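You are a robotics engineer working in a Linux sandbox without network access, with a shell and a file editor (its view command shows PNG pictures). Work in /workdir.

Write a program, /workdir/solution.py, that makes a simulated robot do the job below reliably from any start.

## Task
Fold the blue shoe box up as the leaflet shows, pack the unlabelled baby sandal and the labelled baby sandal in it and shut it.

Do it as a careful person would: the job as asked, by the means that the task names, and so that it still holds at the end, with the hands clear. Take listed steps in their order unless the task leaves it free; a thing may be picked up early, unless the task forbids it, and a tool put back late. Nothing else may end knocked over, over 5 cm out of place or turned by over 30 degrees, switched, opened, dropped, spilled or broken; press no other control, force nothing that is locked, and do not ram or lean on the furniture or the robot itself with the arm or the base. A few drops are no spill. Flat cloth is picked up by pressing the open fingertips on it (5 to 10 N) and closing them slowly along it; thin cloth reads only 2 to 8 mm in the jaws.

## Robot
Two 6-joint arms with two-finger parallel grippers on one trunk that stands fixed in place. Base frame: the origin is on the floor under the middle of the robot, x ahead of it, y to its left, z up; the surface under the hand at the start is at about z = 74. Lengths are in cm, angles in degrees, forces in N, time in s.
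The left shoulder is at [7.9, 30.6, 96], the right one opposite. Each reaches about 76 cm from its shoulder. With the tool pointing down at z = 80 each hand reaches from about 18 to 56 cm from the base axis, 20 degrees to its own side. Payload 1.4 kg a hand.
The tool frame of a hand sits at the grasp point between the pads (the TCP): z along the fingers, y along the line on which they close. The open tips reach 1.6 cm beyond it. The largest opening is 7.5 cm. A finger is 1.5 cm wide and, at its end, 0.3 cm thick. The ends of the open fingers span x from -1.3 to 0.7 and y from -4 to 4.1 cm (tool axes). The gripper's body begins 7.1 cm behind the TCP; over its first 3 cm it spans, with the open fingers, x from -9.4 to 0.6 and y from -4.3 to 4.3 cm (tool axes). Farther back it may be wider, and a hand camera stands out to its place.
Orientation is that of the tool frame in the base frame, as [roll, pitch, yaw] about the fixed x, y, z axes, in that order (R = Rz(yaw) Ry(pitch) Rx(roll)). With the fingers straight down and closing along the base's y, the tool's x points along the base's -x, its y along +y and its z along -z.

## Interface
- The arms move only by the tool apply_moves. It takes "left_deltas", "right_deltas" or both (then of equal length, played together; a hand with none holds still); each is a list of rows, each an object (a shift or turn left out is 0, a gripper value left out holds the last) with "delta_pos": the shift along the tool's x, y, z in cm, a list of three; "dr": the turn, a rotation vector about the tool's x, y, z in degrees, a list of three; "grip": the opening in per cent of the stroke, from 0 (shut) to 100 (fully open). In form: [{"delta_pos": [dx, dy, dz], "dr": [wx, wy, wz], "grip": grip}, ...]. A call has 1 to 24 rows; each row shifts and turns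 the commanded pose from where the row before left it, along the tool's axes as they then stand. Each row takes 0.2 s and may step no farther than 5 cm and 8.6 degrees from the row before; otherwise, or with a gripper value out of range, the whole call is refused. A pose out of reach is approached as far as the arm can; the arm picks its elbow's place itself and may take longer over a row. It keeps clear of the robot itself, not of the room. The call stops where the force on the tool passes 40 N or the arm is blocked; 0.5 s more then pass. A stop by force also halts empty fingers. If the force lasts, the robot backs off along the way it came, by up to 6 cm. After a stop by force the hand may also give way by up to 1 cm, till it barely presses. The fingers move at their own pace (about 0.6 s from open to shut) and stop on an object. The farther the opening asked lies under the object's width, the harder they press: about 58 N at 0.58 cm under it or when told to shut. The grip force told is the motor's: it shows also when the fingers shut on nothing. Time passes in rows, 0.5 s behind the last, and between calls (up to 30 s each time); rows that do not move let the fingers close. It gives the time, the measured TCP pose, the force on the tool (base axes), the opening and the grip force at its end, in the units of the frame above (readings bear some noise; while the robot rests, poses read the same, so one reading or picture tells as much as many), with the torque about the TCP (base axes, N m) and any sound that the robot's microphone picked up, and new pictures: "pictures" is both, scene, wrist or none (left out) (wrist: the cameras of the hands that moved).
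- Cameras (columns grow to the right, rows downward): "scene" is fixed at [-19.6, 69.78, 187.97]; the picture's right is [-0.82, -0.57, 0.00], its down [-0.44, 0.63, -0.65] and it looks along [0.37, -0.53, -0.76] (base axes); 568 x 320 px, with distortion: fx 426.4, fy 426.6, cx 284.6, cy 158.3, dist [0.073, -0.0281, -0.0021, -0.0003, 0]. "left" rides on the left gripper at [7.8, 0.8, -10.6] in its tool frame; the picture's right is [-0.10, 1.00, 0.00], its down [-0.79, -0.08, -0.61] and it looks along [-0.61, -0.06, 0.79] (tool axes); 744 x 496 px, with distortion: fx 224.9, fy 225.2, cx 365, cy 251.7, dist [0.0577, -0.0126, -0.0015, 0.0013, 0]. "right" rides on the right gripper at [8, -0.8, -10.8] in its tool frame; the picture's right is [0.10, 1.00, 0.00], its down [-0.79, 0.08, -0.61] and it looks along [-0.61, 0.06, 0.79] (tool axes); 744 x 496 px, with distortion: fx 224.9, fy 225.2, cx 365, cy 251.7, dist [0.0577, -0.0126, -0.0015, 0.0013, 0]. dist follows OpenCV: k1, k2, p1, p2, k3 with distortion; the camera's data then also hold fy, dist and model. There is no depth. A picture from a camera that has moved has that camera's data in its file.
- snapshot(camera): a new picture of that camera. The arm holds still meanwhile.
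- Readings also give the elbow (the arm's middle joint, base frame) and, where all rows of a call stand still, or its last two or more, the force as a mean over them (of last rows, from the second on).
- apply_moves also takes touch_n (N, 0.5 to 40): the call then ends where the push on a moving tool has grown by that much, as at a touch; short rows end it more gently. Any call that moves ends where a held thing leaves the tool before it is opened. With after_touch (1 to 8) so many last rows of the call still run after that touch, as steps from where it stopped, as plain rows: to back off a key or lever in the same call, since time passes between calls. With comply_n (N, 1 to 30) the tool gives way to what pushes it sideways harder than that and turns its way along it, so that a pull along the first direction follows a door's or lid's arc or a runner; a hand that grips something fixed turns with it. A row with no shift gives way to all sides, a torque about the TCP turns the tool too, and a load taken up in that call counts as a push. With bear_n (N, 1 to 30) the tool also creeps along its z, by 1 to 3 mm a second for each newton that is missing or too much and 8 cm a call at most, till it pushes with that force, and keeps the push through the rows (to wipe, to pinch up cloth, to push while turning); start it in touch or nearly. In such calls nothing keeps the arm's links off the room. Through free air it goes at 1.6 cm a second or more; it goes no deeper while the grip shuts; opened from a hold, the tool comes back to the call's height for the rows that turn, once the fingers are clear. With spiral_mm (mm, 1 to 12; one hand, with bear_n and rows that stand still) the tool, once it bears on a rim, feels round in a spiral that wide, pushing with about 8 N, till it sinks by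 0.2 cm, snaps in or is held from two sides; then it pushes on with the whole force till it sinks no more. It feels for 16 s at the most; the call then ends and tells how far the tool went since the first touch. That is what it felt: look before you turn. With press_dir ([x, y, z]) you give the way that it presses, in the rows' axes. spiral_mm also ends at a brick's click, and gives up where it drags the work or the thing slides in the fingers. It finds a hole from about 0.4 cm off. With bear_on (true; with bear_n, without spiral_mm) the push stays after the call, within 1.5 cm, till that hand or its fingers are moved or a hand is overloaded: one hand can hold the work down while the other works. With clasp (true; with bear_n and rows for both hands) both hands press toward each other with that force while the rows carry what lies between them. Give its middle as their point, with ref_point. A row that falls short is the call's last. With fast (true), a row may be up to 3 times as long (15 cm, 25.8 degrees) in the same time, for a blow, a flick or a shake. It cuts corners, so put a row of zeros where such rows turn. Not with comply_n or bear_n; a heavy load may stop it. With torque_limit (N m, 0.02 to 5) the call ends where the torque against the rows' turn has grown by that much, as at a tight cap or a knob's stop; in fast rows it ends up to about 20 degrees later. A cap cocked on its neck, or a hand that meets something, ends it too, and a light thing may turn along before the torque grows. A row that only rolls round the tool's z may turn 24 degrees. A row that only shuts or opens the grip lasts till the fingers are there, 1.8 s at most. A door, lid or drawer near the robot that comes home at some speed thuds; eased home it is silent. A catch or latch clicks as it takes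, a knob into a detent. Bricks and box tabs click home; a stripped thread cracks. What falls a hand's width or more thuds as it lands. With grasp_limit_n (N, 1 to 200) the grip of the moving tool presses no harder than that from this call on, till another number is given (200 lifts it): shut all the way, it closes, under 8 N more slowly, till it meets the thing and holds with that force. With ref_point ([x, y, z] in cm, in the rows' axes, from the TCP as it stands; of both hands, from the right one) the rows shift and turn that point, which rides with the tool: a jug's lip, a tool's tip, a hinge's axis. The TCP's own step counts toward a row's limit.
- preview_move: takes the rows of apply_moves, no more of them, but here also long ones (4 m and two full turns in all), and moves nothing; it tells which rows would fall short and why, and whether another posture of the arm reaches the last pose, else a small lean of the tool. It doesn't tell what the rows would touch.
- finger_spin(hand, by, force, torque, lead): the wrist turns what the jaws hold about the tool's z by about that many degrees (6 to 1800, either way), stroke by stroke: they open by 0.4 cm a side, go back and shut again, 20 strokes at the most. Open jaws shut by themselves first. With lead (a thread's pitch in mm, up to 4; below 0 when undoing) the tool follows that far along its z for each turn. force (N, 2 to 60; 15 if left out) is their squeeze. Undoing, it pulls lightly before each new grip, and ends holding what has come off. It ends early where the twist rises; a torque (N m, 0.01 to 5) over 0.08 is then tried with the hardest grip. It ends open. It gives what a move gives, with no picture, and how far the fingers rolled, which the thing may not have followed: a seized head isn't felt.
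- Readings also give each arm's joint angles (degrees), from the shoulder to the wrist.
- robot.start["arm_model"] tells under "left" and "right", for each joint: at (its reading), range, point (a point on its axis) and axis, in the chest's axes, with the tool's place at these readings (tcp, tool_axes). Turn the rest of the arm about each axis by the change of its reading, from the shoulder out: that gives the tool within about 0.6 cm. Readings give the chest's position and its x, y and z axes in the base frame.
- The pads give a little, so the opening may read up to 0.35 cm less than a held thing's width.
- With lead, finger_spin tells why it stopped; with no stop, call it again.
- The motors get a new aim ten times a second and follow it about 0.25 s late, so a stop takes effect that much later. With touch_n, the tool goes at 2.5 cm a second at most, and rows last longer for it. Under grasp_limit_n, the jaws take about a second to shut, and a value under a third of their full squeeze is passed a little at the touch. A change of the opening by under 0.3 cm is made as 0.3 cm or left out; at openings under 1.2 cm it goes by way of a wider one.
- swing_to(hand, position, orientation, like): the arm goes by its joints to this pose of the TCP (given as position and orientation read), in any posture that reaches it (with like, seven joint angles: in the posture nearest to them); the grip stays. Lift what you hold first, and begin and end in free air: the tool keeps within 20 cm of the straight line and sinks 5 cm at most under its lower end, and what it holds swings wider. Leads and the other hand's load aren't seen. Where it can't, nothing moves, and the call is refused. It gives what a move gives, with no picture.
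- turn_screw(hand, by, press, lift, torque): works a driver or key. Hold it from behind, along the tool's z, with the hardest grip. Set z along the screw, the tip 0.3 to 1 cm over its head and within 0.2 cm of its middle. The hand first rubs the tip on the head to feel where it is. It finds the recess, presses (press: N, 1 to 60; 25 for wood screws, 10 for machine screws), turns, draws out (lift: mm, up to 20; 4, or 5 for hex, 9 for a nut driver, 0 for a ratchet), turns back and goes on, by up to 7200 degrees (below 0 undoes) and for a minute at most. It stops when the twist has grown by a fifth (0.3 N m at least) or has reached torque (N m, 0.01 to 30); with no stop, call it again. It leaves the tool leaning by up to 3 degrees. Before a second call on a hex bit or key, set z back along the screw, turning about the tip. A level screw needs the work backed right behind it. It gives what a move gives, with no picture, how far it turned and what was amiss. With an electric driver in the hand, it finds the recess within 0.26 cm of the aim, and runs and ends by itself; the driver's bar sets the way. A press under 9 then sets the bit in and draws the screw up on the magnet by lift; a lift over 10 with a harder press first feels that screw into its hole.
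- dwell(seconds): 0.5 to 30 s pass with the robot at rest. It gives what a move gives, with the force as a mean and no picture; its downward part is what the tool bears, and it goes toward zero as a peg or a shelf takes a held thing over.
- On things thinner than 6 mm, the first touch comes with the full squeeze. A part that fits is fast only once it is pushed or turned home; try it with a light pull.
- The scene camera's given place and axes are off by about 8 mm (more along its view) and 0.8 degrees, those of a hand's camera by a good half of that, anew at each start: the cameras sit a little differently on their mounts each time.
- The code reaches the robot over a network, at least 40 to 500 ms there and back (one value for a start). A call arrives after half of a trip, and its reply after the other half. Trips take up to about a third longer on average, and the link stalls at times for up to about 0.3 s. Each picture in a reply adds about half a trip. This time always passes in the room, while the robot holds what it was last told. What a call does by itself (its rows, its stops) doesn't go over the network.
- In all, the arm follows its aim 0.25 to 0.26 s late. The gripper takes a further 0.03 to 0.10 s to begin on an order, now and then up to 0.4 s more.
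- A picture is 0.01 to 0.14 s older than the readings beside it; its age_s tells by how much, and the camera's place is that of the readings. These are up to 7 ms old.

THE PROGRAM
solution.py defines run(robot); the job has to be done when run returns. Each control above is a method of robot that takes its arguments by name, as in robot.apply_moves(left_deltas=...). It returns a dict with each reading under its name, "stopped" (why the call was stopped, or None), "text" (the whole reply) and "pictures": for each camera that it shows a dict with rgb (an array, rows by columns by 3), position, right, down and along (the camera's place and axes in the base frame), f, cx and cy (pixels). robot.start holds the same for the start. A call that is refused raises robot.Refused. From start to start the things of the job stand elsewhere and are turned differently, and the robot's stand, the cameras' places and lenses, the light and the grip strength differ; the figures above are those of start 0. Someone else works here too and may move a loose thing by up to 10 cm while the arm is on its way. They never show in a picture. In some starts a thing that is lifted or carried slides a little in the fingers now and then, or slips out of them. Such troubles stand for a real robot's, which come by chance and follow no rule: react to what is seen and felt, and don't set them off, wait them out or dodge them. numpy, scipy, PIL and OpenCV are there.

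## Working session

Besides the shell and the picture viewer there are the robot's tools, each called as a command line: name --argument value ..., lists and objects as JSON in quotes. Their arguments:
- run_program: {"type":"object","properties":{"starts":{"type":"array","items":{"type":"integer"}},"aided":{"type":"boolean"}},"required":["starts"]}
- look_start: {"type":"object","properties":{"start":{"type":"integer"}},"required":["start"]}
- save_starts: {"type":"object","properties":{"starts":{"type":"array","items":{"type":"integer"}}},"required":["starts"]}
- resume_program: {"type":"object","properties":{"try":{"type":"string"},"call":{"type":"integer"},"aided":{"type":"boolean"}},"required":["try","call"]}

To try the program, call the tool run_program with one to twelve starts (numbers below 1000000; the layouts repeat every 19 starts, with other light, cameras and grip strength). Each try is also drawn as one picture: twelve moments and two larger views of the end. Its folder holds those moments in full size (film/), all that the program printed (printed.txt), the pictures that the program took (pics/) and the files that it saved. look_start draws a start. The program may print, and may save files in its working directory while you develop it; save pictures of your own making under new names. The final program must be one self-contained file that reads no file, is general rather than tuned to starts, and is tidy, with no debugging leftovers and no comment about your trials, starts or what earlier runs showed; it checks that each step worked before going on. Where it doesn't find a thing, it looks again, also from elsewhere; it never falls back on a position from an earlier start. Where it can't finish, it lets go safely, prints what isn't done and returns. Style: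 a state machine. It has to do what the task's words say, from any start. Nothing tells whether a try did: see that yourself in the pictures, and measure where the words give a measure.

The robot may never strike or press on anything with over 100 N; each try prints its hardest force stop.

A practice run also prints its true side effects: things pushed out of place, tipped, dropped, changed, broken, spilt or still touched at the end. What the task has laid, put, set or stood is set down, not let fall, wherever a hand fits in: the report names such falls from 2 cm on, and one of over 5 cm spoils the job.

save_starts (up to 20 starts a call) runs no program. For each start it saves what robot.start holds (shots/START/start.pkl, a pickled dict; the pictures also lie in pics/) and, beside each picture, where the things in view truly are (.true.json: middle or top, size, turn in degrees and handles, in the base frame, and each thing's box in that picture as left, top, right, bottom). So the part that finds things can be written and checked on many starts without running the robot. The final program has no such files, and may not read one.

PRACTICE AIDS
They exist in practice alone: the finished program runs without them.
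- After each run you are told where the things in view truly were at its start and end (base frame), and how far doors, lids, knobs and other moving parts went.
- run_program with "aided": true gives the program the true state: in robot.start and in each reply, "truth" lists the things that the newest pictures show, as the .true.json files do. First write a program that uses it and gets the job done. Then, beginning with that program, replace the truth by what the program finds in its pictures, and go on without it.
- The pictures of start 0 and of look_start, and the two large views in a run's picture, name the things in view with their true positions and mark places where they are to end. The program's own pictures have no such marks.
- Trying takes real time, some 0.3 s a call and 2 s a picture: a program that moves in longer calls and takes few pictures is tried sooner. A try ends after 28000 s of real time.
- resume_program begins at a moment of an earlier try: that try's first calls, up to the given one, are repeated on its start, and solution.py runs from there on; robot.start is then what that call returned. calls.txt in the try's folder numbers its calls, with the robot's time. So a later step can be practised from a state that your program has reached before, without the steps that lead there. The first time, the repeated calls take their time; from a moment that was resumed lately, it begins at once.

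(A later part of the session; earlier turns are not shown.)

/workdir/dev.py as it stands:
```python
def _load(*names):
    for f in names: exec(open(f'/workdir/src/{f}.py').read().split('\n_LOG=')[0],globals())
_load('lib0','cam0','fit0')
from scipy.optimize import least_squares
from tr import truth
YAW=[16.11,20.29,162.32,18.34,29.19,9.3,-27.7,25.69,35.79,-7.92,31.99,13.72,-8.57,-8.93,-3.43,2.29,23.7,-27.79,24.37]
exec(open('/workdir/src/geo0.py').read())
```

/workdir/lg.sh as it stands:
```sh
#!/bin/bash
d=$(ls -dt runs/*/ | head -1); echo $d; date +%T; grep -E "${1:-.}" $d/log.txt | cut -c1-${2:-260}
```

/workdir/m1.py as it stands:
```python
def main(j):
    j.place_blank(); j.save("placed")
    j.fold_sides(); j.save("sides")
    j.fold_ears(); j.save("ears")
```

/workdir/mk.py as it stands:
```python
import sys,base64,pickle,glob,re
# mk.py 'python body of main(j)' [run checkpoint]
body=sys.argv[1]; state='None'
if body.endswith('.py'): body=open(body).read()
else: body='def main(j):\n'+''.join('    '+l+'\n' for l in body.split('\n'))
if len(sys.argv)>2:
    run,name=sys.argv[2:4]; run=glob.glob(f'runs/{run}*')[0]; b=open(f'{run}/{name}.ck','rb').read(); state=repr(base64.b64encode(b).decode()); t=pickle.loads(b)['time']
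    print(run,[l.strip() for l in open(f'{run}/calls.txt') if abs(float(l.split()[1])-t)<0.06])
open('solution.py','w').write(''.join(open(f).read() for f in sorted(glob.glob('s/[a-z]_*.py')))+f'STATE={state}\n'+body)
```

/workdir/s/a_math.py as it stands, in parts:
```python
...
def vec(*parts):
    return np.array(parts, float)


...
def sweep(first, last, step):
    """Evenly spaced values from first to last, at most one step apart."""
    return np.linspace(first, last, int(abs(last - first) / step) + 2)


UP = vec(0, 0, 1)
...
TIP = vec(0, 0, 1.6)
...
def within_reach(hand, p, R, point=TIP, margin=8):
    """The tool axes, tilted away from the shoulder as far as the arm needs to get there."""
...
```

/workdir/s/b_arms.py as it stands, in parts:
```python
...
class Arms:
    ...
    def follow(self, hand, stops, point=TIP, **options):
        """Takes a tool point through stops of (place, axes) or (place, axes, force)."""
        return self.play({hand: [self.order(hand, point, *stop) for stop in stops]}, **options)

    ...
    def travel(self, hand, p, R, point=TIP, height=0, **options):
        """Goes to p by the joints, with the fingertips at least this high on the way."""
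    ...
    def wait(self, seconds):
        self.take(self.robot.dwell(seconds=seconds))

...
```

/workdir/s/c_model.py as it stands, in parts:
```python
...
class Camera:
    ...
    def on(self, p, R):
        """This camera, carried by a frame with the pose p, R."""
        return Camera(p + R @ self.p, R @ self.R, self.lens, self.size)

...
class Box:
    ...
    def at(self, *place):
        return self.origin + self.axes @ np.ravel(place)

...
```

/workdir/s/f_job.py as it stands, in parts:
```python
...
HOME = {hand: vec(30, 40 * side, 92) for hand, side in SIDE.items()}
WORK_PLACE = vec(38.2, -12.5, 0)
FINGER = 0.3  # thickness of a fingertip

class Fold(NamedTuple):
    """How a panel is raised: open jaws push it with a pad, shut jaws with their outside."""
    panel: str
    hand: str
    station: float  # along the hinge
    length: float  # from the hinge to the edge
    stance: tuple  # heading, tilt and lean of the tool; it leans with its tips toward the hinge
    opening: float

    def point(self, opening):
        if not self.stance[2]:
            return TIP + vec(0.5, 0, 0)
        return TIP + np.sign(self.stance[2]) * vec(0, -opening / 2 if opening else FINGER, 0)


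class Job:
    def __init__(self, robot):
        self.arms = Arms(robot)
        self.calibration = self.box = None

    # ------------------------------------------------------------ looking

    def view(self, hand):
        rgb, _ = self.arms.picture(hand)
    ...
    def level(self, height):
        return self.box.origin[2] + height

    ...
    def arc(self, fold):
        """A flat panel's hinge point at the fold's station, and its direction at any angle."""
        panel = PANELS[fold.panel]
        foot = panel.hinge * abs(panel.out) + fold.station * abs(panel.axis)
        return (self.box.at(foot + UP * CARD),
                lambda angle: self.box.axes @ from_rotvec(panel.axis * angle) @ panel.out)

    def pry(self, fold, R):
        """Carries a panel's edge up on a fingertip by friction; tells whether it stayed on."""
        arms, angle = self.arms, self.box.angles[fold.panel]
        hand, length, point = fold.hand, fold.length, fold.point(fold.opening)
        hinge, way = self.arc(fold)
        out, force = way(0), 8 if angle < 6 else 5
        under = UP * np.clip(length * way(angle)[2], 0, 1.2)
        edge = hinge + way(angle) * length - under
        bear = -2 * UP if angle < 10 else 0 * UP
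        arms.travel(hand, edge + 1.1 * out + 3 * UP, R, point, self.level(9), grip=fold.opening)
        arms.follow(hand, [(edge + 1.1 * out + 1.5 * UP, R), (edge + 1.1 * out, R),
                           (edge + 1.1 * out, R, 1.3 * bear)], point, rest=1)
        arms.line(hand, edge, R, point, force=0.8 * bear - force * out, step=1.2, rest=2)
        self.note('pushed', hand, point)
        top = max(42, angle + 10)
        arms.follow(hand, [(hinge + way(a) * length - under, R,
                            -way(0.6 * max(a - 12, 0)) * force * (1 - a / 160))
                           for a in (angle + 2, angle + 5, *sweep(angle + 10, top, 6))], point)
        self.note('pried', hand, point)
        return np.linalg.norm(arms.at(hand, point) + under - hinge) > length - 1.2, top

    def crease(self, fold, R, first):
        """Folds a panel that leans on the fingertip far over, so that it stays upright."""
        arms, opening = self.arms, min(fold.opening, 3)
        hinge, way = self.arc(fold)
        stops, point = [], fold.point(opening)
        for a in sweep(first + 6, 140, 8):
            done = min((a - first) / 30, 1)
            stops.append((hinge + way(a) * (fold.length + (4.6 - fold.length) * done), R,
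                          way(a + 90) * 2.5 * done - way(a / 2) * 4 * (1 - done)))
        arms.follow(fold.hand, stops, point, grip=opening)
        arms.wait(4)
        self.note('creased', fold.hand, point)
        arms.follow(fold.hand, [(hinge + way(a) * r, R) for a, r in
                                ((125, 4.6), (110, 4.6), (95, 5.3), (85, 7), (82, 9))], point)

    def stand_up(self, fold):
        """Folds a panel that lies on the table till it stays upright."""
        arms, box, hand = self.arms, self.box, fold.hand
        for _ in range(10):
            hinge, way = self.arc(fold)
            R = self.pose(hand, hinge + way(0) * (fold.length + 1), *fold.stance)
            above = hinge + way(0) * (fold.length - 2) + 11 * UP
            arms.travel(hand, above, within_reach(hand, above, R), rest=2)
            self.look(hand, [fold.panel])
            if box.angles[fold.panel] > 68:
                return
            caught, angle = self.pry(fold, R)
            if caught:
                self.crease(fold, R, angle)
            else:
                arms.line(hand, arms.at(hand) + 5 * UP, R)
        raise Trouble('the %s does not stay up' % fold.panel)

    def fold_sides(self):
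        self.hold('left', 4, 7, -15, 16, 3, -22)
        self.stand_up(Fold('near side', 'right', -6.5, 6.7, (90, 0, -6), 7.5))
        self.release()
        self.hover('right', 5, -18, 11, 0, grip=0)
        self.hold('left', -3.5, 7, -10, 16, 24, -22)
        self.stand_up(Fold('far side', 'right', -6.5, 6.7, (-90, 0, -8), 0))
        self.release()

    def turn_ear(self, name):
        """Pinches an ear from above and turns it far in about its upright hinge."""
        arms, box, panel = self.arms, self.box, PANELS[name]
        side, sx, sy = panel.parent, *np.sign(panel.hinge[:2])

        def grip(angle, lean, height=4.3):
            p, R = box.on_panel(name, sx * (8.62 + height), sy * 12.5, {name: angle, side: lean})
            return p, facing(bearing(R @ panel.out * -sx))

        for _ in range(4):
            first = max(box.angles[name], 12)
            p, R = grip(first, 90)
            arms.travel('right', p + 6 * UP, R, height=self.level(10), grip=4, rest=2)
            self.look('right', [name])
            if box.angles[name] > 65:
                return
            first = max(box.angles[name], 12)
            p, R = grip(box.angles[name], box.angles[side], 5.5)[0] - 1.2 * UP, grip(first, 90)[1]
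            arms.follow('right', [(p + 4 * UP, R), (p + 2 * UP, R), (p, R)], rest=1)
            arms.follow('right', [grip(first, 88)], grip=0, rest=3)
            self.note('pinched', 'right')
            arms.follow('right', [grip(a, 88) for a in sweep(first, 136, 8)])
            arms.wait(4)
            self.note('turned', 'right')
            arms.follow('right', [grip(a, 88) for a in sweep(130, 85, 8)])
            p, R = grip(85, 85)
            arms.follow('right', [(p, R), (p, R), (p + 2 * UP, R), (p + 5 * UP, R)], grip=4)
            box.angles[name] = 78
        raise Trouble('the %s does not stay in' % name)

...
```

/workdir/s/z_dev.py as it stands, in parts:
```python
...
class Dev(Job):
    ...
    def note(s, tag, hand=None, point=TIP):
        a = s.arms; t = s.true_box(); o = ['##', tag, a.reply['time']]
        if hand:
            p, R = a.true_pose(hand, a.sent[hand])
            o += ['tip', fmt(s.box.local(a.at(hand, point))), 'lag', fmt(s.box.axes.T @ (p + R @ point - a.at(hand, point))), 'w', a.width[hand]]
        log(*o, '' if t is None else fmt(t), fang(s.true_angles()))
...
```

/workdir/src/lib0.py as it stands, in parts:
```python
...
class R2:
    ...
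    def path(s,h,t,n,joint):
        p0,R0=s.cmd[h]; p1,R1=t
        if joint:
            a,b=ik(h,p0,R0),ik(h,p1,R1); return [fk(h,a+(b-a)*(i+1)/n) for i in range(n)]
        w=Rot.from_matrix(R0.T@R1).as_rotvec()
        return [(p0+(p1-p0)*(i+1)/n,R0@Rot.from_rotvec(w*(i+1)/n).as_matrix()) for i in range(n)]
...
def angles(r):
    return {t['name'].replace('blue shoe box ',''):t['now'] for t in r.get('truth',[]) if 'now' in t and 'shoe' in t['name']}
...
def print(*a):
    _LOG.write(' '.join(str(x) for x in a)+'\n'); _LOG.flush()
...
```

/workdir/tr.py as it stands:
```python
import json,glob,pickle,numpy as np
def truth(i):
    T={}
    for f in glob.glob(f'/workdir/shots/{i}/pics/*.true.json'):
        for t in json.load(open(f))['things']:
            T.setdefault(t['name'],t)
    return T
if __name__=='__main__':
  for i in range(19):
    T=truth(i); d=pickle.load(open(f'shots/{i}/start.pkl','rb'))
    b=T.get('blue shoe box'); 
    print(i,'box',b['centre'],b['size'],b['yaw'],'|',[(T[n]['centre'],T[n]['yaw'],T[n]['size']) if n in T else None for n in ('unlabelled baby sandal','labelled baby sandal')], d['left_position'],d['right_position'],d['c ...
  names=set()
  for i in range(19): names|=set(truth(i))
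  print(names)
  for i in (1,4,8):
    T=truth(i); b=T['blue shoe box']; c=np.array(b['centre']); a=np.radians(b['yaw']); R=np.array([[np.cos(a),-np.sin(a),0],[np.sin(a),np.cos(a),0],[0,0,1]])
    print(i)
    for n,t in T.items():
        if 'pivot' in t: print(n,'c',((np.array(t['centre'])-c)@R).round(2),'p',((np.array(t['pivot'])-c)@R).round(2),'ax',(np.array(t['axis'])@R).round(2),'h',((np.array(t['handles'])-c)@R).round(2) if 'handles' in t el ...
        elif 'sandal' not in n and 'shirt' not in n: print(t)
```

View /workdir/start0/pics/000_scene.png

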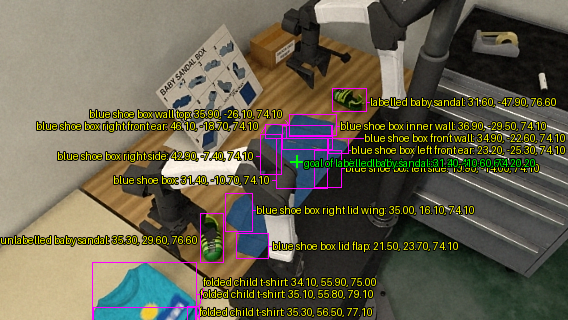

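```bash
cd /workdir; python3 - <<'E'
import re
s=open('s/f_job.py').read()
a=s.index('class Fold'); b=s.index('class Job')
s=s[:a]+'''class Fold(NamedTuple):
    """How the outside of the shut fingers raises a panel."""
    panel: str
    hand: str
    station: float  # along the hinge
    length: float  # from the hinge to the edge
    stance: tuple  # heading, tilt and lean of the tool; it leans with its tips toward the hinge

    @property
    def point(self):
        return TIP + vec(0, FINGER * np.sign(self.stance[2]), 0)


'''+s[b:]
a=s.index('    def pry('); b=s.index('    def stand_up')
s=s[:a]+'''    def pry(self, fold, R):
        """Carries a panel's edge up on a fingertip by friction; tells whether it stayed on."""
        arms, angle = self.arms, self.box.angles[fold.panel]
        hand, length, point = fold.hand, fold.length, fold.point
        hinge, way = self.arc(fold)
        out, under, bear = way(0), UP * min(length * way(angle)[2] - 0.3, 1.0), 0 * UP
        start = hinge + way(angle) * length + 0.9 * out
        arms.travel(hand, start + 3 * UP, R, point, self.level(9), grip=0)
        if angle < 8:
            start[2] = hinge[2]
            arms.follow(hand, [(start + 1.5 * UP, R), (start, R), (start, R, -6 * UP)], point, rest=2)
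            sunk = (start - arms.at(hand, point))[2]
            under, bear = (UP * sunk, -3 * UP) if sunk < 0.9 else (0.8 * UP, bear)
            angle = 0
        edge = hinge + way(angle) * length - under
        arms.follow(hand, [(edge + out * gap, R, bear - out * push) for gap, push in
                           ((0.9, 0), (0.9, 0), (0.4, 1.5), (0, 3), (0, 4.5), (0, 4.5))], point, rest=2)
        self.note('pushed', hand, point)
        top = max(42, angle + 10)
        arms.follow(hand, [(hinge + way(a) * length - under, R,
                            -way(0.6 * max(a - 12, 0)) * 4.5 * (1 - a / 160))
                           for a in (angle, angle + 3.5, *sweep(angle + 7, top, 4.5))], point)
        self.note('pried', hand, point)
        return np.linalg.norm(arms.at(hand, point) + under - hinge) > length - 1.2, top

    def crease(self, fold, R, first):
        """Folds a panel that leans on the fingertip far over, so that it stays upright."""
        arms, stops = self.arms, []
        hinge, way = self.arc(fold)
        for a in sweep(first + 6, 140, 8):
            done = min((a - first) / 36, 1)
            stops.append((hinge + way(a) * (fold.length + (4.6 - fold.length) * done), R,
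                          way(a + 90) * 2.5 * done - way(a / 2) * 3.3 * (1 - done)))
        arms.follow(fold.hand, stops, fold.point)
        arms.wait(4)
        self.note('creased', fold.hand, fold.point)
        arms.follow(fold.hand, [(hinge + way(a) * r, R) for a, r in
                                ((125, 4.6), (110, 4.6), (95, 5.3), (85, 7), (82, 9))], fold.point)

'''+s[b:]
s=s.replace("(90, 0, -6), 7.5))","(90, 0, -1)))").replace("(-90, 0, -8), 0))","(-90, 0, -4)))").replace("vec(38.2, -12.5, 0)","vec(40.5, -12.5, 0)").replace("-15, 16, 3, -22","-15, 18, 3, -22").replace("-10, 16, 24, -22","-10, 18, 24, -22")
s=s.replace("arms.travel(hand, above, within_reach(hand, above, R), rest=2)","arms.travel(hand, above, within_reach(hand, above, R), grip=0, rest=2)")
open('s/f_job.py','w').write(s)
E
python3 mk.py m1.py 022 survey; python3 dry.py 15 2>&1 | head -30
python3 - <<'E'
import sys; sys.path.insert(0,'/workdir')
from tr import truth
t=truth(15)
for k,v in t.items():
    if 'shoe box' not in k: print(k,{a:b for a,b in v.items() if a not in('name','box')})
E
```

```text
runs/022_start15 ['20 43.2 s apply_moves']
turn_ear:878 far back ear < fold_ears:893 | joint 0.1
turn_ear:872 far back ear < fold_ears:893 | joint 2.3
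dry ok 65 calls 155 s
unlabelled baby sandal {'centre': [31.0, 37.4, 76.6], 'size': [6.6, 14.5, 5.2], 'yaw': -78.0, 'tilt': 0, 'foot_top_z': [74.0, 79.2]}
labelled baby sandal {'centre': [30.4, -47.1, 76.6], 'size': [6.6, 14.5, 5.2], 'yaw': 114.0, 'tilt': 0, 'foot_top_z': [74.0, 79.2]}
folded child t-shirt {'centre': [35.1, 60.8, 79.1], 'size': [18.9, 22.9, 2.1], 'yaw': -90.0, 'tilt': 0, 'foot_top_z': [77.9, 80.4]}
tape dispenser {'centre': [-7.0, -73.0, 99.6], 'size': [15.0, 5.8, 7.2], 'yaw': -160.0, 'tilt': 0, 'foot_top_z': [96.0, 103.2]}
```

```bash
cd /workdir; sed -i 's/first = max(box.angles\[name\], 12)/first = max(box.angles[name], 20)/' s/f_job.py; python3 mk.py m1.py 022 survey; python3 dry.py 15 2>&1 | head -30
```

```text
runs/022_start15 ['20 43.2 s apply_moves']
 in main
    j.fold_ears(); j.save("ears")
    ~~~~~~~~~~~^^
  File "/workdir/solution.py", line 893, in fold_ears
    self.turn_ear(name)
    ~~~~~~~~~~~~~^^^^^^
  File "/workdir/solution.py", line 878, in turn_ear
    arms.follow('right', [(p + 4 * UP, R), (p + 2 * UP, R), (p, R)], rest=1)
    ~~~~~~~~~~~^^^^^^^^^^^^^^^^^^^^^^^^^^^^^^^^^^^^^^^^^^^^^^^^^^^^^^^^^^^^^
  File "/workdir/solution.py", line 263, in follow
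    return self.play({hand: [self.order(hand, point, *stop) for stop in stops]}, **options)
                             ~~~~~~~~~~^^^^^^^^^^^^^^^^^^^^
  File "/workdir/dry.py", line 17, in noforce
    order(s,hand,point,p,R,force); return order(s,hand,point,p,R)
    ~~~~~^^^^^^^^^^^^^^^^^^^^^^^^
  File "/workdir/solution.py", line 226, in order
    raise Trouble('the %s hand cannot reach %s' % (self.real(hand), p.round()))
Trouble: the right hand cannot reach [50. -0. 82.]
```

resume_program --try "022_start15" --call 20 --aided true

```text
start 15: the program ran to its end; ended at 269 s after 101 calls; force stops 0; side effects: bx box is still touched; picture: runs/028_start15/film.png
truly, at the start (base frame, cm): blue shoe box middle [36.0, -11.9, 74.1], turned 2.0 degrees; unlabelled baby sandal middle [31.0, 37.4, 76.6], turned -78.0 degrees; blue shoe box inside top [36.0, -11.7, 74.2], turned 2.0 degrees; labelled baby sandal middle [30.4, -47.1, 76.6], turned 114.0 degrees; folded child t-shirt middle [35.1, 60.8, 79.1], turned -90.0 degrees; blue shoe box lid flap middle [34.5, 23.9, 74.1], turned to 0.0 degrees (shut 90.0, open 0.0); folded child t-shirt middle [35.3, 61.5, 77.1], turned -89.0 degrees; folded child t-shirt middle [34.1, 60.9, 75.0], turned -91.0 degrees; tape dispenser middle [-7.0, -73.0, 99.6], turned -160.0 degrees; blue shoe box lid middle [35.0, 12.5, 74.1], turned to -0.0 degrees (shut 90.0, open 0.0); blue shoe box left lid wing middle [24.1, 12.4, 74.1], turned to -0.0 degrees (shut 90.0, open 0.0); blue shoe box inner wall middle [36.8, -31.4, 74.1], turned to -0.0 degrees (shut 90.0, open 0.0); blue shoe box left front ear middle [24.5, -24.1, 74.1], turned to -0.0 degrees (shut 90.0, open 0.0); blue shoe box wall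 top middle [36.6, -27.9, 74.1], turned to -0.0 degrees (shut 90.0, open 0.0); blue shoe box right lid wing middle [45.8, 13.3, 74.1], turned to 0.0 degrees (shut 90.0, open 0.0); blue shoe box front wall middle [36.5, -24.3, 74.1], turned to -0.0 degrees (shut 90.0, open 0.0)
truly, at the end (base frame, cm): blue shoe box middle [41.3, -12.7, 74.1], turned 8.0 degrees; unlabelled baby sandal middle [31.0, 37.4, 76.6], turned -78.0 degrees; blue shoe box inside top [41.3, -12.6, 74.2], turned 8.0 degrees; labelled baby sandal middle [30.4, -47.1, 76.6], turned 114.0 degrees; blue shoe box back wall middle [39.7, -0.4, 74.1], turned to 0.1 degrees (shut 90.0, open 0.0); blue shoe box right back ear middle [51.6, 0.5, 74.1], turned to 0.1 degrees (shut 90.0, open 0.0); blue shoe box right side middle [53.2, -11.1, 74.1], turned to 0.1 degrees (shut 90.0, open 0.0); blue shoe box left front ear middle [31.1, -25.9, 74.2], turned to 0.0 degrees (shut 90.0, open 0.0); blue shoe box left side middle [29.5, -14.3, 74.2], turned to 0.6 degrees (shut 90.0, open 0.0); blue shoe box front wall middle [43.0, -25.0, 74.1], turned to -0.0 degrees (shut 90.0, open 0.0); blue shoe box lid middle [38.1, 11.4, 74.1], turned to -0.1 degrees (shut 90.0, open 0.0); blue shoe box left back ear middle [27.9, -2.7, 74.2], turned to 0.1 degrees (shut 90.0, open 0.0); blue shoe box wall top middle [43.5, -28.6, 74.1], turned to 0.1 degrees (shut 90.0, open 0.0); blue shoe box right lid wing middle [48.8, 13.3, 74.1], turned to 0.1 degrees (shut 90.0, open 0.0); blue shoe box inner wall middle [44.0, -32.1, 74.1], turned to -0.0 degrees (shut 90.0, open 0.0); blue shoe box right front ear middle [54.7, -22.7, 74.1], turned to 0.0 degrees (shut 90.0, open 0.0)
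truly, parts that move: blue shoe box lid flap turns from 90 (shut) to 0 (open) degrees: 0 at the start, 0 to 0.2 on the way, 0.2 at the end; blue shoe box lid turns from 90 (shut) to 0 (open) degrees: -0 at the start, -0.1 to -0 on the way, -0.1 at the end; blue shoe box left lid wing turns from 90 (shut) to 0 (open) degrees: -0 at the start, -0 to 0.1 on the way, 0.1 at the end; blue shoe box inner wall turns from 90 (shut) to 0 (open) degrees: -0 at the start, -0 to -0 on the way, -0 at the end; blue shoe box left front ear turns from 90 (shut) to 0 (open) degrees: -0 at the start, -0 to 0.1 on the way, 0 at the end; blue shoe box wall top turns from 90 (shut) to 0 (open) degrees: -0 at the start, -0 to 0.2 on the way, 0.1 at the end; blue shoe box right lid wing turns from 90 (shut) to 0 (open) degrees: 0 at the start, 0 to 0.1 on the way, 0.1 at the end; blue shoe box front wall turns from 90 (shut) to 0 (open) degrees: -0 at the start, -0 to -0 on the way, -0 at the end
```

```bash
cd /workdir; ./lg.sh . 220 | head -60
```

```text
runs/028_start15/
00:59:57
look 1 r 43.2 (182, 0.6) off (-0.1 -0.9 -0.2) box (36.2 -11.7 2.4) err (0.2 0.2 0.4)  | dA 
## slid 51.9 tip (3.2 20.9 0.2) lag (0.7 -0.0 -0.4) w 0.0 (39.7 -12.3 2.0 0.0) 
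## slid 51.9 tip (1.2 -12.8 0.4) lag (1.5 -0.2 -0.4) w 0.0 (39.7 -12.3 2.0 0.0) 
look 2 r 54.3 (182, 0.65) off (-0.4 -0.3 -1.2) box (40.1 -12.6 2.1) err (0.3 -0.3 0.1)  | dA 
## slid 60.1 tip (-1.7 22.4 0.1) lag (1.5 -0.0 -0.5) w 0.0 (39.9 -12.4 1.0 0.0) 
## slid 60.1 tip (-3.1 -11.9 0.4) lag (-0.8 0.1 -0.9) w 0.0 (39.9 -12.4 1.0 0.0) 
look 3 r 62.4 (199, 0.72) off (-0.3 -0.4 -1.2) box (40.3 -12.6 1.4) err (0.4 -0.2 0.4)  | dA 
CHECKPOINT placed 62.4
look 4 r 71.0 (118, 0.48) off (0.6 -1.4 -1.1) box (40.1 -12.5 1.6) err (0.2 -0.1 0.6)  | dA 
## pushed 77.4 tip (-14.8 -6.2 -0.0) lag (2.6 1.1 0.4) w 0.0 (40.0 -12.4 2.0 0.0) 
## pried 80.5 tip (-11.4 -5.8 4.6) lag (0.1 0.1 0.2) w 0.0 (40.0 -12.4 2.0 0.0) 
look 5 r 83.0 (120, 0.48) off (0.7 -1.4 -1.1) box (40.1 -12.5 2.1) err (0.1 -0.1 0.1)  | dA 
## pushed 89.5 tip (-14.7 -6.2 0.1) lag (2.7 1.1 0.3) w 0.0 (40.1 -12.4 2.0 0.0) 
## pried 92.5 tip (-11.5 -5.8 4.6) lag (0.3 0.1 0.2) w 0.0 (40.1 -12.4 2.0 0.0) 
## creased 100.7 tip (-4.2 -6.3 3.2) lag (0.2 0.1 -0.1) w 0.0 (40.1 -12.4 2.0 0.0) 
look 6 r 104.1 (119, 0.51) off (0.6 -1.4 -1.2) box (40.3 -12.5 2.4) err (0.2 -0.1 0.4)  | dA 
## pushed 110.4 tip (-14.8 -6.2 0.0) lag (2.7 1.0 0.4) w 0.0 (40.2 -12.4 2.0 0.0) 
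## pried 113.4 tip (-11.4 -5.8 4.7) lag (0.2 0.1 0.1) w 0.0 (40.3 -12.4 3.0 0.0) 
## creased 121.5 tip (-4.2 -6.2 3.2) lag (0.1 0.1 -0.1) w 0.0 (40.2 -12.4 3.0 0.0) 
look 7 r 124.9 (122, 0.51) off (0.7 -1.4 -1.0) box (40.3 -12.5 2.9) err (0.1 -0.1 -0.1)  | dA 
## pushed 131.2 tip (-14.7 -6.1 0.0) lag (2.7 1.0 0.3) w 0.0 (40.3 -12.4 3.0 0.0) 
## pried 134.2 tip (-11.3 -5.6 4.7) lag (0.1 -0.1 0.1) w 0.0 (40.4 -12.4 3.0 0.0) 
## creased 142.4 tip (-4.2 -6.2 3.2) lag (0.2 0.1 -0.2) w 0.0 (40.4 -12.4 3.0 0.0) 
look 8 r 145.7 (120, 0.49) off (0.7 -1.5 -0.9) box (40.5 -12.5 3.3) err (0.1 -0.1 0.3)  | dA 
## pushed 152.1 tip (-14.7 -6.0 0.1) lag (2.7 0.9 0.4) w 0.0 (40.5 -12.5 4.0 0.0) 
## pried 155.2 tip (-11.4 -5.7 4.9) lag (0.2 -0.0 0.1) w 0.0 (40.5 -12.5 4.0 0.0) 
## creased 163.3 tip (-4.2 -6.2 3.3) lag (0.1 0.1 -0.3) w 0.0 (40.5 -12.5 4.0 0.0) 
look 9 r 166.6 (120, 0.48) off (0.7 -1.5 -1.0) box (40.7 -12.7 4.3) err (0.2 -0.2 0.3)  | dA 
## pushed 173.0 tip (-14.7 -5.9 0.0) lag (2.9 0.7 0.4) w 0.0 (40.6 -12.5 4.0 0.0) 
## pried 176.0 tip (-11.2 -5.7 5.0) lag (0.1 -0.0 -0.1) w 0.0 (40.7 -12.6 5.0 0.0) 
## creased 184.1 tip (-4.1 -6.1 3.3) lag (0.1 -0.0 -0.2) w 0.0 (40.7 -12.6 5.0 0.0) 
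look 10 r 187.5 (119, 0.48) off (0.7 -1.5 -1.0) box (40.8 -12.7 4.9) err (0.1 -0.1 -0.1)  | dA 
## pushed 193.9 tip (-14.7 -6.1 0.0) lag (2.9 0.9 0.4) w 0.0 (40.8 -12.6 5.0 0.0) 
## pried 196.9 tip (-11.4 -5.8 4.8) lag (0.2 0.1 0.1) w 0.0 (40.8 -12.6 5.0 0.0) 
## creased 205.0 tip (-4.2 -6.3 3.4) lag (0.2 0.1 -0.3) w 0.0 (40.8 -12.6 5.0 0.0) 
look 11 r 208.3 (121, 0.48) off (0.7 -1.6 -0.9) box (40.9 -12.8 5.7) err (0.1 -0.2 0.7)  | dA 
## pushed 214.7 tip (-14.7 -6.2 0.0) lag (2.9 0.9 0.4) w 0.0 (40.9 -12.6 6.0 0.0) 
## pried 217.7 tip (-11.4 -5.8 4.7) lag (0.3 0.1 0.1) w 0.0 (41.0 -12.6 6.0 0.0) 
## creased 225.9 tip (-4.0 -6.3 3.4) lag (-0.0 0.1 -0.3) w 0.0 (41.0 -12.6 6.0 0.0) 
look 12 r 229.2 (118, 0.48) off (0.7 -1.6 -1.0) box (41.1 -12.8 6.3) err (0.1 -0.2 0.3)  | dA 
## pushed 235.6 tip (-14.8 -6.0 0.0) lag (3.1 0.8 0.4) w 0.0 (41.0 -12.6 6.0 0.0) 
## pried 238.6 tip (-11.3 -5.8 4.8) lag (0.2 0.0 0.0) w 0.0 (41.1 -12.7 7.0 0.0) 
## creased 246.8 tip (-4.1 -6.2 3.2) lag (0.2 -0.0 -0.2) w 0.0 (41.1 -12.7 7.0 0.0) 
look 13 r 250.1 (121, 0.51) off (0.7 -1.7 -0.9) box (41.3 -12.8 7.2) err (0.2 -0.1 0.2)  | dA 
## pushed 256.5 tip (-14.6 -6.2 0.0) lag (2.9 0.9 0.4) w 0.0 (41.3 -12.7 8.0 0.0) 
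## pried 259.4 tip (-11.3 -5.8 4.7) lag (0.3 -0.0 0.1) w 0.0 (41.3 -12.7 8.0 0.0) 
## creased 267.6 tip (-4.1 -6.2 3.3) lag (0.1 0.0 -0.2) w 0.0 (41.3 -12.7 8.0 0.0) 
!! EXC Traceback (most recent call last):
  File "solution.py", line 984, in run
    try: main(j)
         ~~~~^^^
  File "solution.py", line 991, in main
    j.fold_sides(); j.save("sides")
    ~~~~~~~~~~~~^^
  File "solution.py", line 853, in fold_sides
    self.stand_up(Fold('near side', 'right', -6.5, 6.7, (90, 0, -1)))
    ~~~~~~~~~~~~~^^^^^^^^^^^^^^^^^^^^^^^^^^^^^^^^^^^^^^^^^^^^^^^^^^^^
  File "solution.py", line 849, in stand_up
```

```bash
cd /workdir; for r in 024 025 026 027; do echo $r; grep '^##' runs/${r}_start15/log.txt | cut -c1-200 | head -14; done; for r in 019 020 021 022 023; do echo $r; ls runs/${r}_start15 | tr '\n' ' '; done
```

```text
024
## slid 51.6 tip (0.6 21.1 0.2) lag (1.0 -0.3 -0.3) w 0.0 (37.9 -12.4 1.0 0.0) 
## slid 51.6 tip (-1.2 -12.8 0.4) lag (1.4 -0.4 -0.4) w 0.0 (37.9 -12.4 1.0 0.0) 
## pushed 68.6 tip (-9.4 -4.2 1.0) lag (0.3 -0.0 0.1) w 7.44 (38.2 -12.6 3.0 0.0) 
## pried 71.2 tip (-9.5 -5.0 4.9) lag (0.2 -0.1 0.2) w 7.44 (38.2 -12.6 3.0 0.0) 
## pushed 80.1 tip (-9.0 -4.2 1.2) lag (0.2 -0.1 0.0) w 7.44 (38.6 -12.8 5.0 0.0) 
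## pried 82.7 tip (-9.4 -5.2 4.8) lag (0.2 0.1 0.3) w 7.44 (38.6 -12.8 5.0 0.0) 
## pushed 91.7 tip (-8.6 -4.3 1.2) lag (0.2 -0.2 0.1) w 7.44 (39.0 -13.0 7.0 0.0) 
## pried 94.3 tip (-9.3 -5.3 5.0) lag (0.3 -0.0 0.3) w 7.44 (39.0 -13.0 7.0 0.0) 
## pushed 103.5 tip (-8.4 -4.6 1.3) lag (0.2 -0.0 0.1) w 7.44 (39.1 -13.1 8.0 0.0) 
## pried 106.1 tip (-9.1 -5.4 4.9) lag (0.2 0.0 0.3) w 7.44 (39.1 -13.1 8.0 0.0) 
## pushed 115.2 tip (-8.3 -4.6 1.4) lag (0.2 -0.1 0.1) w 7.44 (39.4 -13.2 9.0 0.0) 
## pried 117.8 tip (-8.9 -5.4 5.1) lag (0.1 0.0 0.2) w 7.44 (39.4 -13.2 9.0 0.0) 
## pushed 127.2 tip (-8.2 -4.8 1.5) lag (0.2 -0.0 0.0) w 7.44 (39.4 -13.2 9.0 0.0) 
## pried 129.8 tip (-8.9 -5.5 5.1) lag (0.1 -0.0 0.2) w 7.44 (39.4 -13.2 9.0 0.0) 
025
## -6 3 (-16.2 0.2) (-15.1 0.2) (-14.9 0.2) (-10.5 2.4)  (38.0 -12.4 2.0 0.0)
## -6 3 (-16.2 0.2) (-15.2 0.2) (-14.9 0.2) (-14.7 1.2) NS=9 (38.3 -12.5 3.0 0.0)
## -6 6 (-16.2 0.2) (-15.2 0.2) (-15.0 0.2) (-10.9 1.8)  (38.5 -12.6 3.0 0.0)
## -6 6 (-16.3 0.2) (-15.1 0.2) (-15.0 0.2) (-11.3 1.5)  (38.8 -12.7 4.0 0.0)
## -11 3 (-16.2 0.1) (-15.1 0.1) (-14.9 0.2) (-10.3 2.7)  (39.0 -12.7 5.0 0.0)
## -11 3 (-16.5 0.1) (-15.2 0.1) (-15.0 0.2) (-11.1 1.9)  (39.2 -12.8 6.0 0.0)
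## -11 6 (-16.3 0.1) (-15.2 0.1) (-15.0 0.1) (-10.2 2.7)  (39.4 -12.8 7.0 0.0)
## -11 6 (-16.6 0.1) (-15.1 0.1) (-15.0 0.1) (-10.1 2.6)  (39.6 -12.9 7.0 0.0)
## -2 6 (-16.1 0.2) (-15.6 0.2) (-14.9 0.2) (-14.8 1.0) NS=7 (39.7 -12.9 8.0 0.0)
## -2 6 (-16.1 0.2) (-15.8 0.2) (-13.6 0.1) (-9.1 2.0)  (43.7 -11.4 8.0 0.0)
026
## (0, 9, 0) 4 15.12 0.01| 0.08/0.10/0.00 0.03/0.07/0.01 0.03/0.08/0.01 0.02/0.34/0.23 0.02/0.59/0.46 -0.07/0.91/0.82 (38.0 -12.6 1.0)
## (0, 9, 0) 7 14.98 0.01| 0.02/0.05/0.01 -0.00/0.06/0.01 -0.08/0.11/0.02 -0.25/0.22/0.14 -0.35/0.53/0.46 -0.56/0.96/0.86 (37.6 -12.8 0.0)
## (0, 9, 0) 11 14.85 0.01| -1.16/0.08/0.00 -1.55/0.13/0.04 (36.5 -13.3 -5.0)
## (0, 20, 0) 4 15.36 -0.04| 0.05/0.01/0.12 0.04/0.01/0.13 0.04/0.14/0.18 -0.03/0.47/0.56 -0.10/0.71/0.79 -0.30/1.06/1.11 (36.4 -13.4 -6.0)
## (0, 20, 0) 7 15.03 -0.06| -0.07/-0.03/0.00 -0.12/0.00/0.00 -0.33/0.09/0.02 -0.37/0.17/0.16 -0.48/0.54/0.54 -0.61/0.92/0.90 (36.0 -13.6 -8.0)
## (0, 20, 0) 11 16.61 0.28| -6.37/0.08/-0.01 (31.8 -12.3 -15.0)
## (-90, 0, -8) 4 13.66 0.07| -2.19/0.27/-0.00 (31.1 -12.1 -16.0)
## (-90, 0, -8) 7 12.43 0.14| -3.49/0.49/-0.00 (31.0 -12.0 -16.0)
## (-90, 0, -8) 11 8.03 0.40| -2.88/1.05/-0.00 (28.4 -11.0 -20.0)
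## (-90, 0, -12) 4 13.11 0.08| -0.61/0.17/0.00 -2.21/0.29/0.00 (28.4 -11.0 -20.0)
## (-90, 0, -12) 7 12.51 0.11| -3.80/0.32/0.00 (28.4 -11.0 -20.0)
## (-90, 0, -12) 11 11.15 0.25| -4.67/0.60/0.00 (28.4 -11.0 -20.0)
027
## (90, 0, -6) 3 -0.28 0.00| -0.00/0.06/0.00 -0.38/0.40/0.00 -1.17/0.84/0.00 -1.45/1.14/0.00 (37.9 -12.4 1.0)
## (90, 0, -6) 4.5 -0.21 -0.01| 0.00/0.09/0.07 -0.01/0.26/0.23 -1.52/0.90/0.12 (37.9 -12.4 1.0)
## (90, 0, -3) 3 -0.27 -0.02| 0.00/0.03/0.15 -0.00/0.25/0.34 -0.02/0.51/0.61 -0.07/0.79/0.89 -0.46/1.29/0.00 (37.9 -12.4 1.0)
## (90, 0, -3) 4.5 -0.27 -0.01| -0.02/0.14/0.14 -0.05/0.25/0.23 -0.04/0.56/0.51 -1.95/1.30/0.08 (37.9 -12.4 1.0)
## (90, 0, -12) 3 -0.24 0.02| -0.03/0.03/0.05 -0.51/0.53/0.04 -1.16/0.88/0.04 -1.46/1.20/0.04 (37.9 -12.4 1.0)
## (90, 0, -12) 4.5 -0.10 0.03| -0.01/0.06/0.04 -0.05/0.17/0.14 -1.66/1.06/0.13 (37.9 -12.4 1.0)
## (0, 0, 8) 3 -0.39 0.04| -0.02/0.05/0.01 -0.03/0.18/0.06 -0.02/0.49/0.36 -0.33/0.79/0.22 -0.95/1.30/0.22 (37.9 -12.4 1.0)
## (0, 0, 8) 4.5 -0.17 0.07| 0.00/0.12/0.19 -0.04/0.18/0.26 -0.05/0.54/0.59 -0.03/0.89/0.90 -0.14/1.31/1.33 (37.9 -12.4 1.0)
## (0, 0, 1) 3 -0.12 0.04| -0.00/0.08/0.24 -0.02/0.14/0.26 -0.03/0.37/0.51 -0.07/0.74/0.85 -0.15/1.23/1.30 (37.9 -12.4 1.0)
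## (0, 0, 1) 4.5 -0.08 0.03| -0.07/0.09/0.22 -0.08/0.14/0.24 -0.11/0.40/0.51 -0.14/0.76/0.84 -0.21/1.24/1.27 (37.9 -12.4 1.0)
## (0, 0, 14) 4 -0.27 0.07| -0.05/0.13/0.19 -0.05/0.25/0.28 -0.08/0.55/0.58 -0.08/0.90/0.90 -0.14/1.38/1.38 (37.9 -12.4 1.0)
## (-90, 12, 0) 4 -0.66 -0.04| -0.88/-0.00/0.10 -0.99/0.04/0.08 -1.05/0.41/0.08 -1.05/0.64/0.08 -1.16/1.10/0.08 (37.8 -10.4 1.0)
019
calls.txt film film.png log.pkl log.txt printed.txt solution.py 020
calls.txt film film.png log.pkl log.txt pics printed.txt solution.py 021
calls.txt film film.png log.pkl log.txt printed.txt solution.py 022
calls.txt film film.png log.txt pics printed.txt solution.py survey.ck view001.pkl view002.pkl view003.pkl view004.pkl view005.pkl view006.pkl view007.pkl view008.pkl view009.pkl view010.pkl 023
calls.txt film film.png log.txt printed.txt solution.py 
```

```bash
cd /workdir; for r in 012 014 016 018 019 020 021; do echo "== $r"; awk '/^def run|^def main/{p=1} p' runs/${r}_start15/solution.py | cut -c1-200 | tail -22; done | head -150
```

```text
== 012
    def st(tag,h='right',pt=TIP):
        b=thing(m.last,'blue shoe box'); print('   ##',tag,'t',m.last['time'],'tip',B.T@(m.now(h,pt)-O),'aim',B.T@(m.aim(h,pt)-O),b and (b['centre'],b['yaw']),{k:v for k,v in angles(m.last).items() if
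    m.to('left',W(0,3,3)); p=W(-3,7,3); m.to('left',p,natural('left',p,15,0),grip=100);m.to('left',W(-3,7,-2.8),hold=2); st('press','left')
    R=B@ry(-3)@DOWN; pt=TIP; y=-4
    m.to('right',W(17.5,y,4),R,pt=pt,joint=True,grip=0)
    m.to('right',W(17.5,y,-.5),pt=pt,hold=1,step=1.5); st('down',pt=pt)
    m.to('right',W(13,y,-.3),pt=pt,hold=1,step=.7,pictures='both'); st('in',pt=pt)
    def arc(a,r): return W(8.6+r*np.cos(np.radians(a)),y,r*np.sin(np.radians(a)))
    for a,r in ((10,4.6),(20,4.6),(30,4.7),(40,4.8),(50,5)):
        m.to('right',arc(a,r),pt=pt,hold=2,step=.4); st(f'arc {a}',pt=pt)
    m.snap('right'); m.snap('left')
    def back(lst):
        for a in lst:
            m.to('right',arc(a,5),pt=pt,hold=3,step=.6); st(f'to {a}',pt=pt)
    back((30,15,30,50,70,90,75,60,45,60,80,100,115))
    m.snap('right'); m.snap('left')
    back((100,85,70,55))
    m.last=robot.dwell(seconds=20); st('wait');m.snap('right')
    back((80,100,115))
    m.last=robot.dwell(seconds=20); st('wait')
    back((100,85,70,55))
    m.last=robot.dwell(seconds=20); st('wait');m.snap('right')
== 014
        if e.O[0]<31.5: break
    m.to('left',m.now('left')*V(1,1,0)+V(0,0,e.O[2]-2.8),hold=2); st('drag','left'); e.sync()
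    checkpoint(m,'drag',off=e.off)
    y=-4.5
    def arc(a,r): return W(8.6+r*np.cos(np.radians(a)),y,r*np.sin(np.radians(a)))
    for name,R,pt,g in (('pad5',e.B@ry(5)@rz(-90)@DOWN,tipL(7.5),100),('pad10',e.B@ry(10)@rz(-90)@DOWN,tipL(7.5),100),('front-5',e.B@ry(-5)@DOWN,TIP,0),('front3',e.B@ry(3)@DOWN,TIP,0)):
        m.to('right',W(16.6,y,4),R,pt=pt,joint=True,grip=g)
        m.to('right',W(16.6,y,-.8),pt=pt,hold=1,step=1.5); st(name+' down',pt=pt)
        m.to('right',W(12.5,y,-.5),pt=pt,hold=1,step=.7); st('in',pt=pt)
        m.via('right',[(arc(a,r),R) for a,r in ((10,3.9),(25,3.9),(40,4),(55,4.2),(55,4.2))],pt=pt,pictures='wrist'); st('arc',pt=pt)
        if angles(m.last).get('right side',0)>20: break
    def back(lst):
        for a in lst:
            m.to('right',arc(a,5),pt=pt,hold=3,step=.6); st(f'to {a}',pt=pt)
    back((50,30,15,30,50,70,90,75,60,45,60,80,100,115))
    m.snap('right'); m.snap('left')
    back((100,85,70,55))
    m.last=robot.dwell(seconds=20); st('wait');m.snap('right')
    back((80,100,115))
    m.last=robot.dwell(seconds=20); st('wait')
    back((100,85,70,55))
    m.last=robot.dwell(seconds=20); st('wait');m.snap('right')
== 016
        return [{'delta_pos':list(a[1].T@(b[0]-a[0])),'dr':list(np.degrees(Rot.from_matrix(a[1].T@b[1]).as_rotvec()))} for a,b in zip(Q,Q[1:])]
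    out=[]
    m.swing('right',V(22,-52,98),DOWN); m.swing('left',V(40,10,92),DOWN)
    k=0
    for tilt in (0,20,35):
        for z in (75,86):
            for r in (30,36,42,48,54,60):
                P=[]
                for psi in np.arange(-30,-78,-2.):
                    R=rz(psi)@ry(-tilt)@DOWN; P.append((V(6,30,z)+rz(psi)@V(r,0,0)-R@TIP,R))
                if margin(ik('left',*P[0]))<0: continue
                a=robot.preview_move(left_deltas=rows('left',P)); out.append(('body',tilt,z,r,P,a['text']))
                print('@@',tilt,z,r,ik('left',*P[0]).round(0),a['text'][:200 if k>1 else 900].replace('\n',' | ')); k+=1
    pickle.dump(out,open('body.pkl','wb'))
    shots=[]
    pr=V(36,-16,88); Rr=rz(75)@ry(-25)@DOWN
    m.to('right',pr,Rr,joint=True,grip=100)
    for g in (0,100):
        for tilt,lean,roll in ((0,0,0),(0,0,-45),(0,0,-90),(0,0,45),(0,0,90),(35,0,-20),(0,35,-20),(0,-35,50)):
            p=V(36,8,88); m.to('left',p,natural('left',p,tilt,lean,roll),joint=True,grip=g,hold=3,step=4.5,astep=8); r=m.snap('right')
            shots.append((r['pictures']['right']['rgb'],m.cal.camera('right',read_q('right',m.last)),m.to_true('left',*m.meas('left')),g))
    pickle.dump(shots,open('shots.pkl','wb'))
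== 018
    W=e.W; st=e.st; Z=V(0,0,1)
    p=W(-3.5,3,3); Rl=natural('left',p,30,0,0); m.to('left',p,Rl,joint=True,grip=100); m.to('left',W(-3.5,3,0),Rl,hold=1); m.to('left',W(-3.5,3,0.1),Rl,F=V(0,0,-16),hold=2); st('press','left'); e.sync
    checkpoint(m,'hold',off=e.off)
    def carry(name,key,H,n,L,R,pt,g,push,spin,angs=((8,16,24),(32,40,48,56))):
        H=W(*H); n=e.B@V(*n); ax=np.cross(n,Z); d=lambda a: rotvec(ax*a)@n
        m.to('right',H+n*(L+1.5)+4*Z,R,pt=pt,joint=True,grip=g)
        m.to('right',H+n*(L+1.5),R,pt=pt,F=-2*Z,hold=1,step=1.5)
        m.to('right',H+n*L,R,pt=pt,F=-1.5*Z-n*push,hold=1,step=.8); st(name+' in',pt=pt)
        for A in angs:
            m.via('right',[(H+d(a)*L,rotvec(ax*a*spin)@R,-d(a)*push+.5*d(a+90)) for a in A],pt=pt); st(f'  {A[-1]}',pt=pt)
        a=angles(m.last).get(key,0); m.snap('right')
        if a<30: m.to('right',m.now('right')+3*Z,R); return False
        for a in (70,90,70,50,30,10):
            m.to('right',H+d(a)*(L-1.2)+d(a-90)*.3,R,pt=pt,hold=2,step=.8); st(f'  to {a}',pt=pt)
        return True
    for o,push,spin in ((8,6,0),(8,9,0),(10,6,.6),(15,8,0)):
        if carry(f'front o{o} f{push} s{spin}','right side',(8.62,-6,0),(1,0,0),6.7,e.B@ry(-o)@DOWN,V(.5,0,1.6),0,push,spin): break
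        e.sync()
    m.to('right',m.now('right')+V(0,0,5))
    for o,push,spin in ((5,4,0),(-5,4,0),(5,7,0)):
        if carry(f'ear o{o} f{push} s{spin}','left front ear',(-10.5,-8.76,0),(0,-1,0),6,e.B@rx(16-o)@DOWN,V(0,.3,1.6),0,push,spin): break
        e.sync()
== 019
def main(robot,m,e):
    W=e.W; st=e.st; Z=V(0,0,1)
    def trial(name,key,H,n,L,R,pt,g,push,down,top=20):
        H=W(*H); n=e.B@V(*n); ax=np.cross(n,Z); d=lambda a: rotvec(ax*a)@n
        m.to('right',H+n*(L+1.1)+3*Z,R,pt=pt,joint=True,grip=g)
        m.to('right',H+n*(L+1.1),R,pt=pt,F=-down*Z,hold=1,step=1.5)
        m.to('right',H+n*L,R,pt=pt,F=-(down-.5)*Z-n*push,hold=1,step=1.2); a=e.loc(m.now('right',pt)); o=[]
        m.via('right',[(H+d(a)*L,R,-n*push) for a in (top/3,top*2/3,top)],pt=pt); o.append(angles(m.last).get(key,0)); b=e.loc(m.now('right',pt))
        for t in (1,3):
            if o[-1]>5: m.last=robot.dwell(seconds=t); o.append(angles(m.last).get(key,0))
        print('##',name,push,down,'in',a.round(1),'up',b.round(1),o,thing(m.last,'blue shoe box')['centre'])
        if o[-1]>5: m.to('right',H+d(3)*L,R,pt=pt,F=-n*2,step=1.5)
        m.to('right',H+n*(L+1.1)+1.5*Z,R,pt=pt); e.sync()
    t0=trial
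    def trial(*a):
        try: t0(*a)
        except RuntimeError: print('## skip',a[0])
    far=('right side',(8.62,-6,0),(1,0,0),6.7)
    for push,down in ((5,2),(8,2),(5,5)):
        for t in (3,8,14): trial(f'pad{t}',*far,e.B@ry(t)@rz(-90)@DOWN,V(0,3.75,1.6),100,push,down)
        for o in (8,16): trial(f'outer{o}',*far,e.B@ry(16-o)@rz(-90)@DOWN,V(0,-.3,1.6),0,push,down)
        for o in (4,10,18): trial(f'front{o}',*far,e.B@ry(-o)@DOWN,V(.5,0,1.6),0,push,down)
== 020
    W=e.W; st=e.st; Z=V(0,0,1); key='right side'; L=6.7
    R=e.B@ry(-9)@DOWN; pt=V(.5,0,1.6); A=lambda: angles(m.last).get(key,0)
    for k in range(4):
        H=W(8.62,-6,0); n=e.B@V(1,0,0); ax=np.cross(n,Z); d=lambda a: rotvec(ax*a)@n
        m.to('right',H+n*(L+1.1)+3*Z,R,pt=pt,joint=True,grip=0)
        m.to('right',H+n*(L+1.1),R,pt=pt,F=-2*Z,hold=1,step=1.5)
        m.to('right',H+n*L,R,pt=pt,F=-1*Z-n*8,hold=2,step=1.2)
        m.via('right',[(H+d(a)*L,R,-n*8) for a in (2,5,10,16)],pt=pt); st('16',pt=pt)
        if A()>5: m.via('right',[(H+d(a)*L,R,-d(a*.6)*(8-a/20)) for a in (22,28,34,40,45)],pt=pt); st('45',pt=pt)
        if A()>30: break
        e.sync()
    m.via('right',[(H+d(a)*(L+r),R) for a,r in ((42,-1),(40,0),(35,1.5),(20,2),(8,1.5))],pt=pt); st('off',pt=pt); e.sync(); H=W(8.62,-6,0)
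    cur=lambda a: H+d(a)*5+d(a-90)*.2
    for top in (70,90,110,130,150,170):
        lo=max(A()-15,8)
        m.via('right',[(cur(a),R,d(a+90)*2) for a in np.arange(lo,top+1,5)],pt=pt,hold=1); st(f'to {top}',pt=pt)
        m.via('right',[(cur(a),R) for a in np.arange(top,top*.6-25,-8)],pt=pt); a0=A()
        o=[]
        for t in (2,10,30) if top in (110,150) else (2,):
            m.last=robot.dwell(seconds=t); o.append(A())
        print('##    back',a0,o)
    m.snap('right')
== 021
    R=e.B@ry(-9)@DOWN; pt=V(.5,0,1.6); A=lambda: angles(m.last).get(key,0)
    for k in range(4):
        H=W(8.62,-6,0); n=e.B@V(1,0,0); ax=np.cross(n,Z); d=lambda a: rotvec(ax*a)@n
        m.to('right',H+n*(L+1.1)+3*Z,R,pt=pt,joint=True,grip=0)
        m.to('right',H+n*(L+1.1),R,pt=pt,F=-2*Z,hold=1,step=1.5)
        m.to('right',H+n*L,R,pt=pt,F=-1*Z-n*8,hold=2,step=1.2)
        m.via('right',[(H+d(a)*L,R,-n*8) for a in (2,5,10,16)],pt=pt); st('16',pt=pt)
        if A()>5: m.via('right',[(H+d(a)*L,R,-d(a*.6)*(8-a/20)) for a in (22,28,34,40,45)],pt=pt); st('45',pt=pt)
        if A()>30: break
        e.sync()
    m.via('right',[(H+d(a)*(L+r),R) for a,r in ((42,-1),(40,0),(35,1.5),(20,2),(8,1.5))],pt=pt); st('off',pt=pt); e.sync(); H=W(8.62,-6,0)
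```

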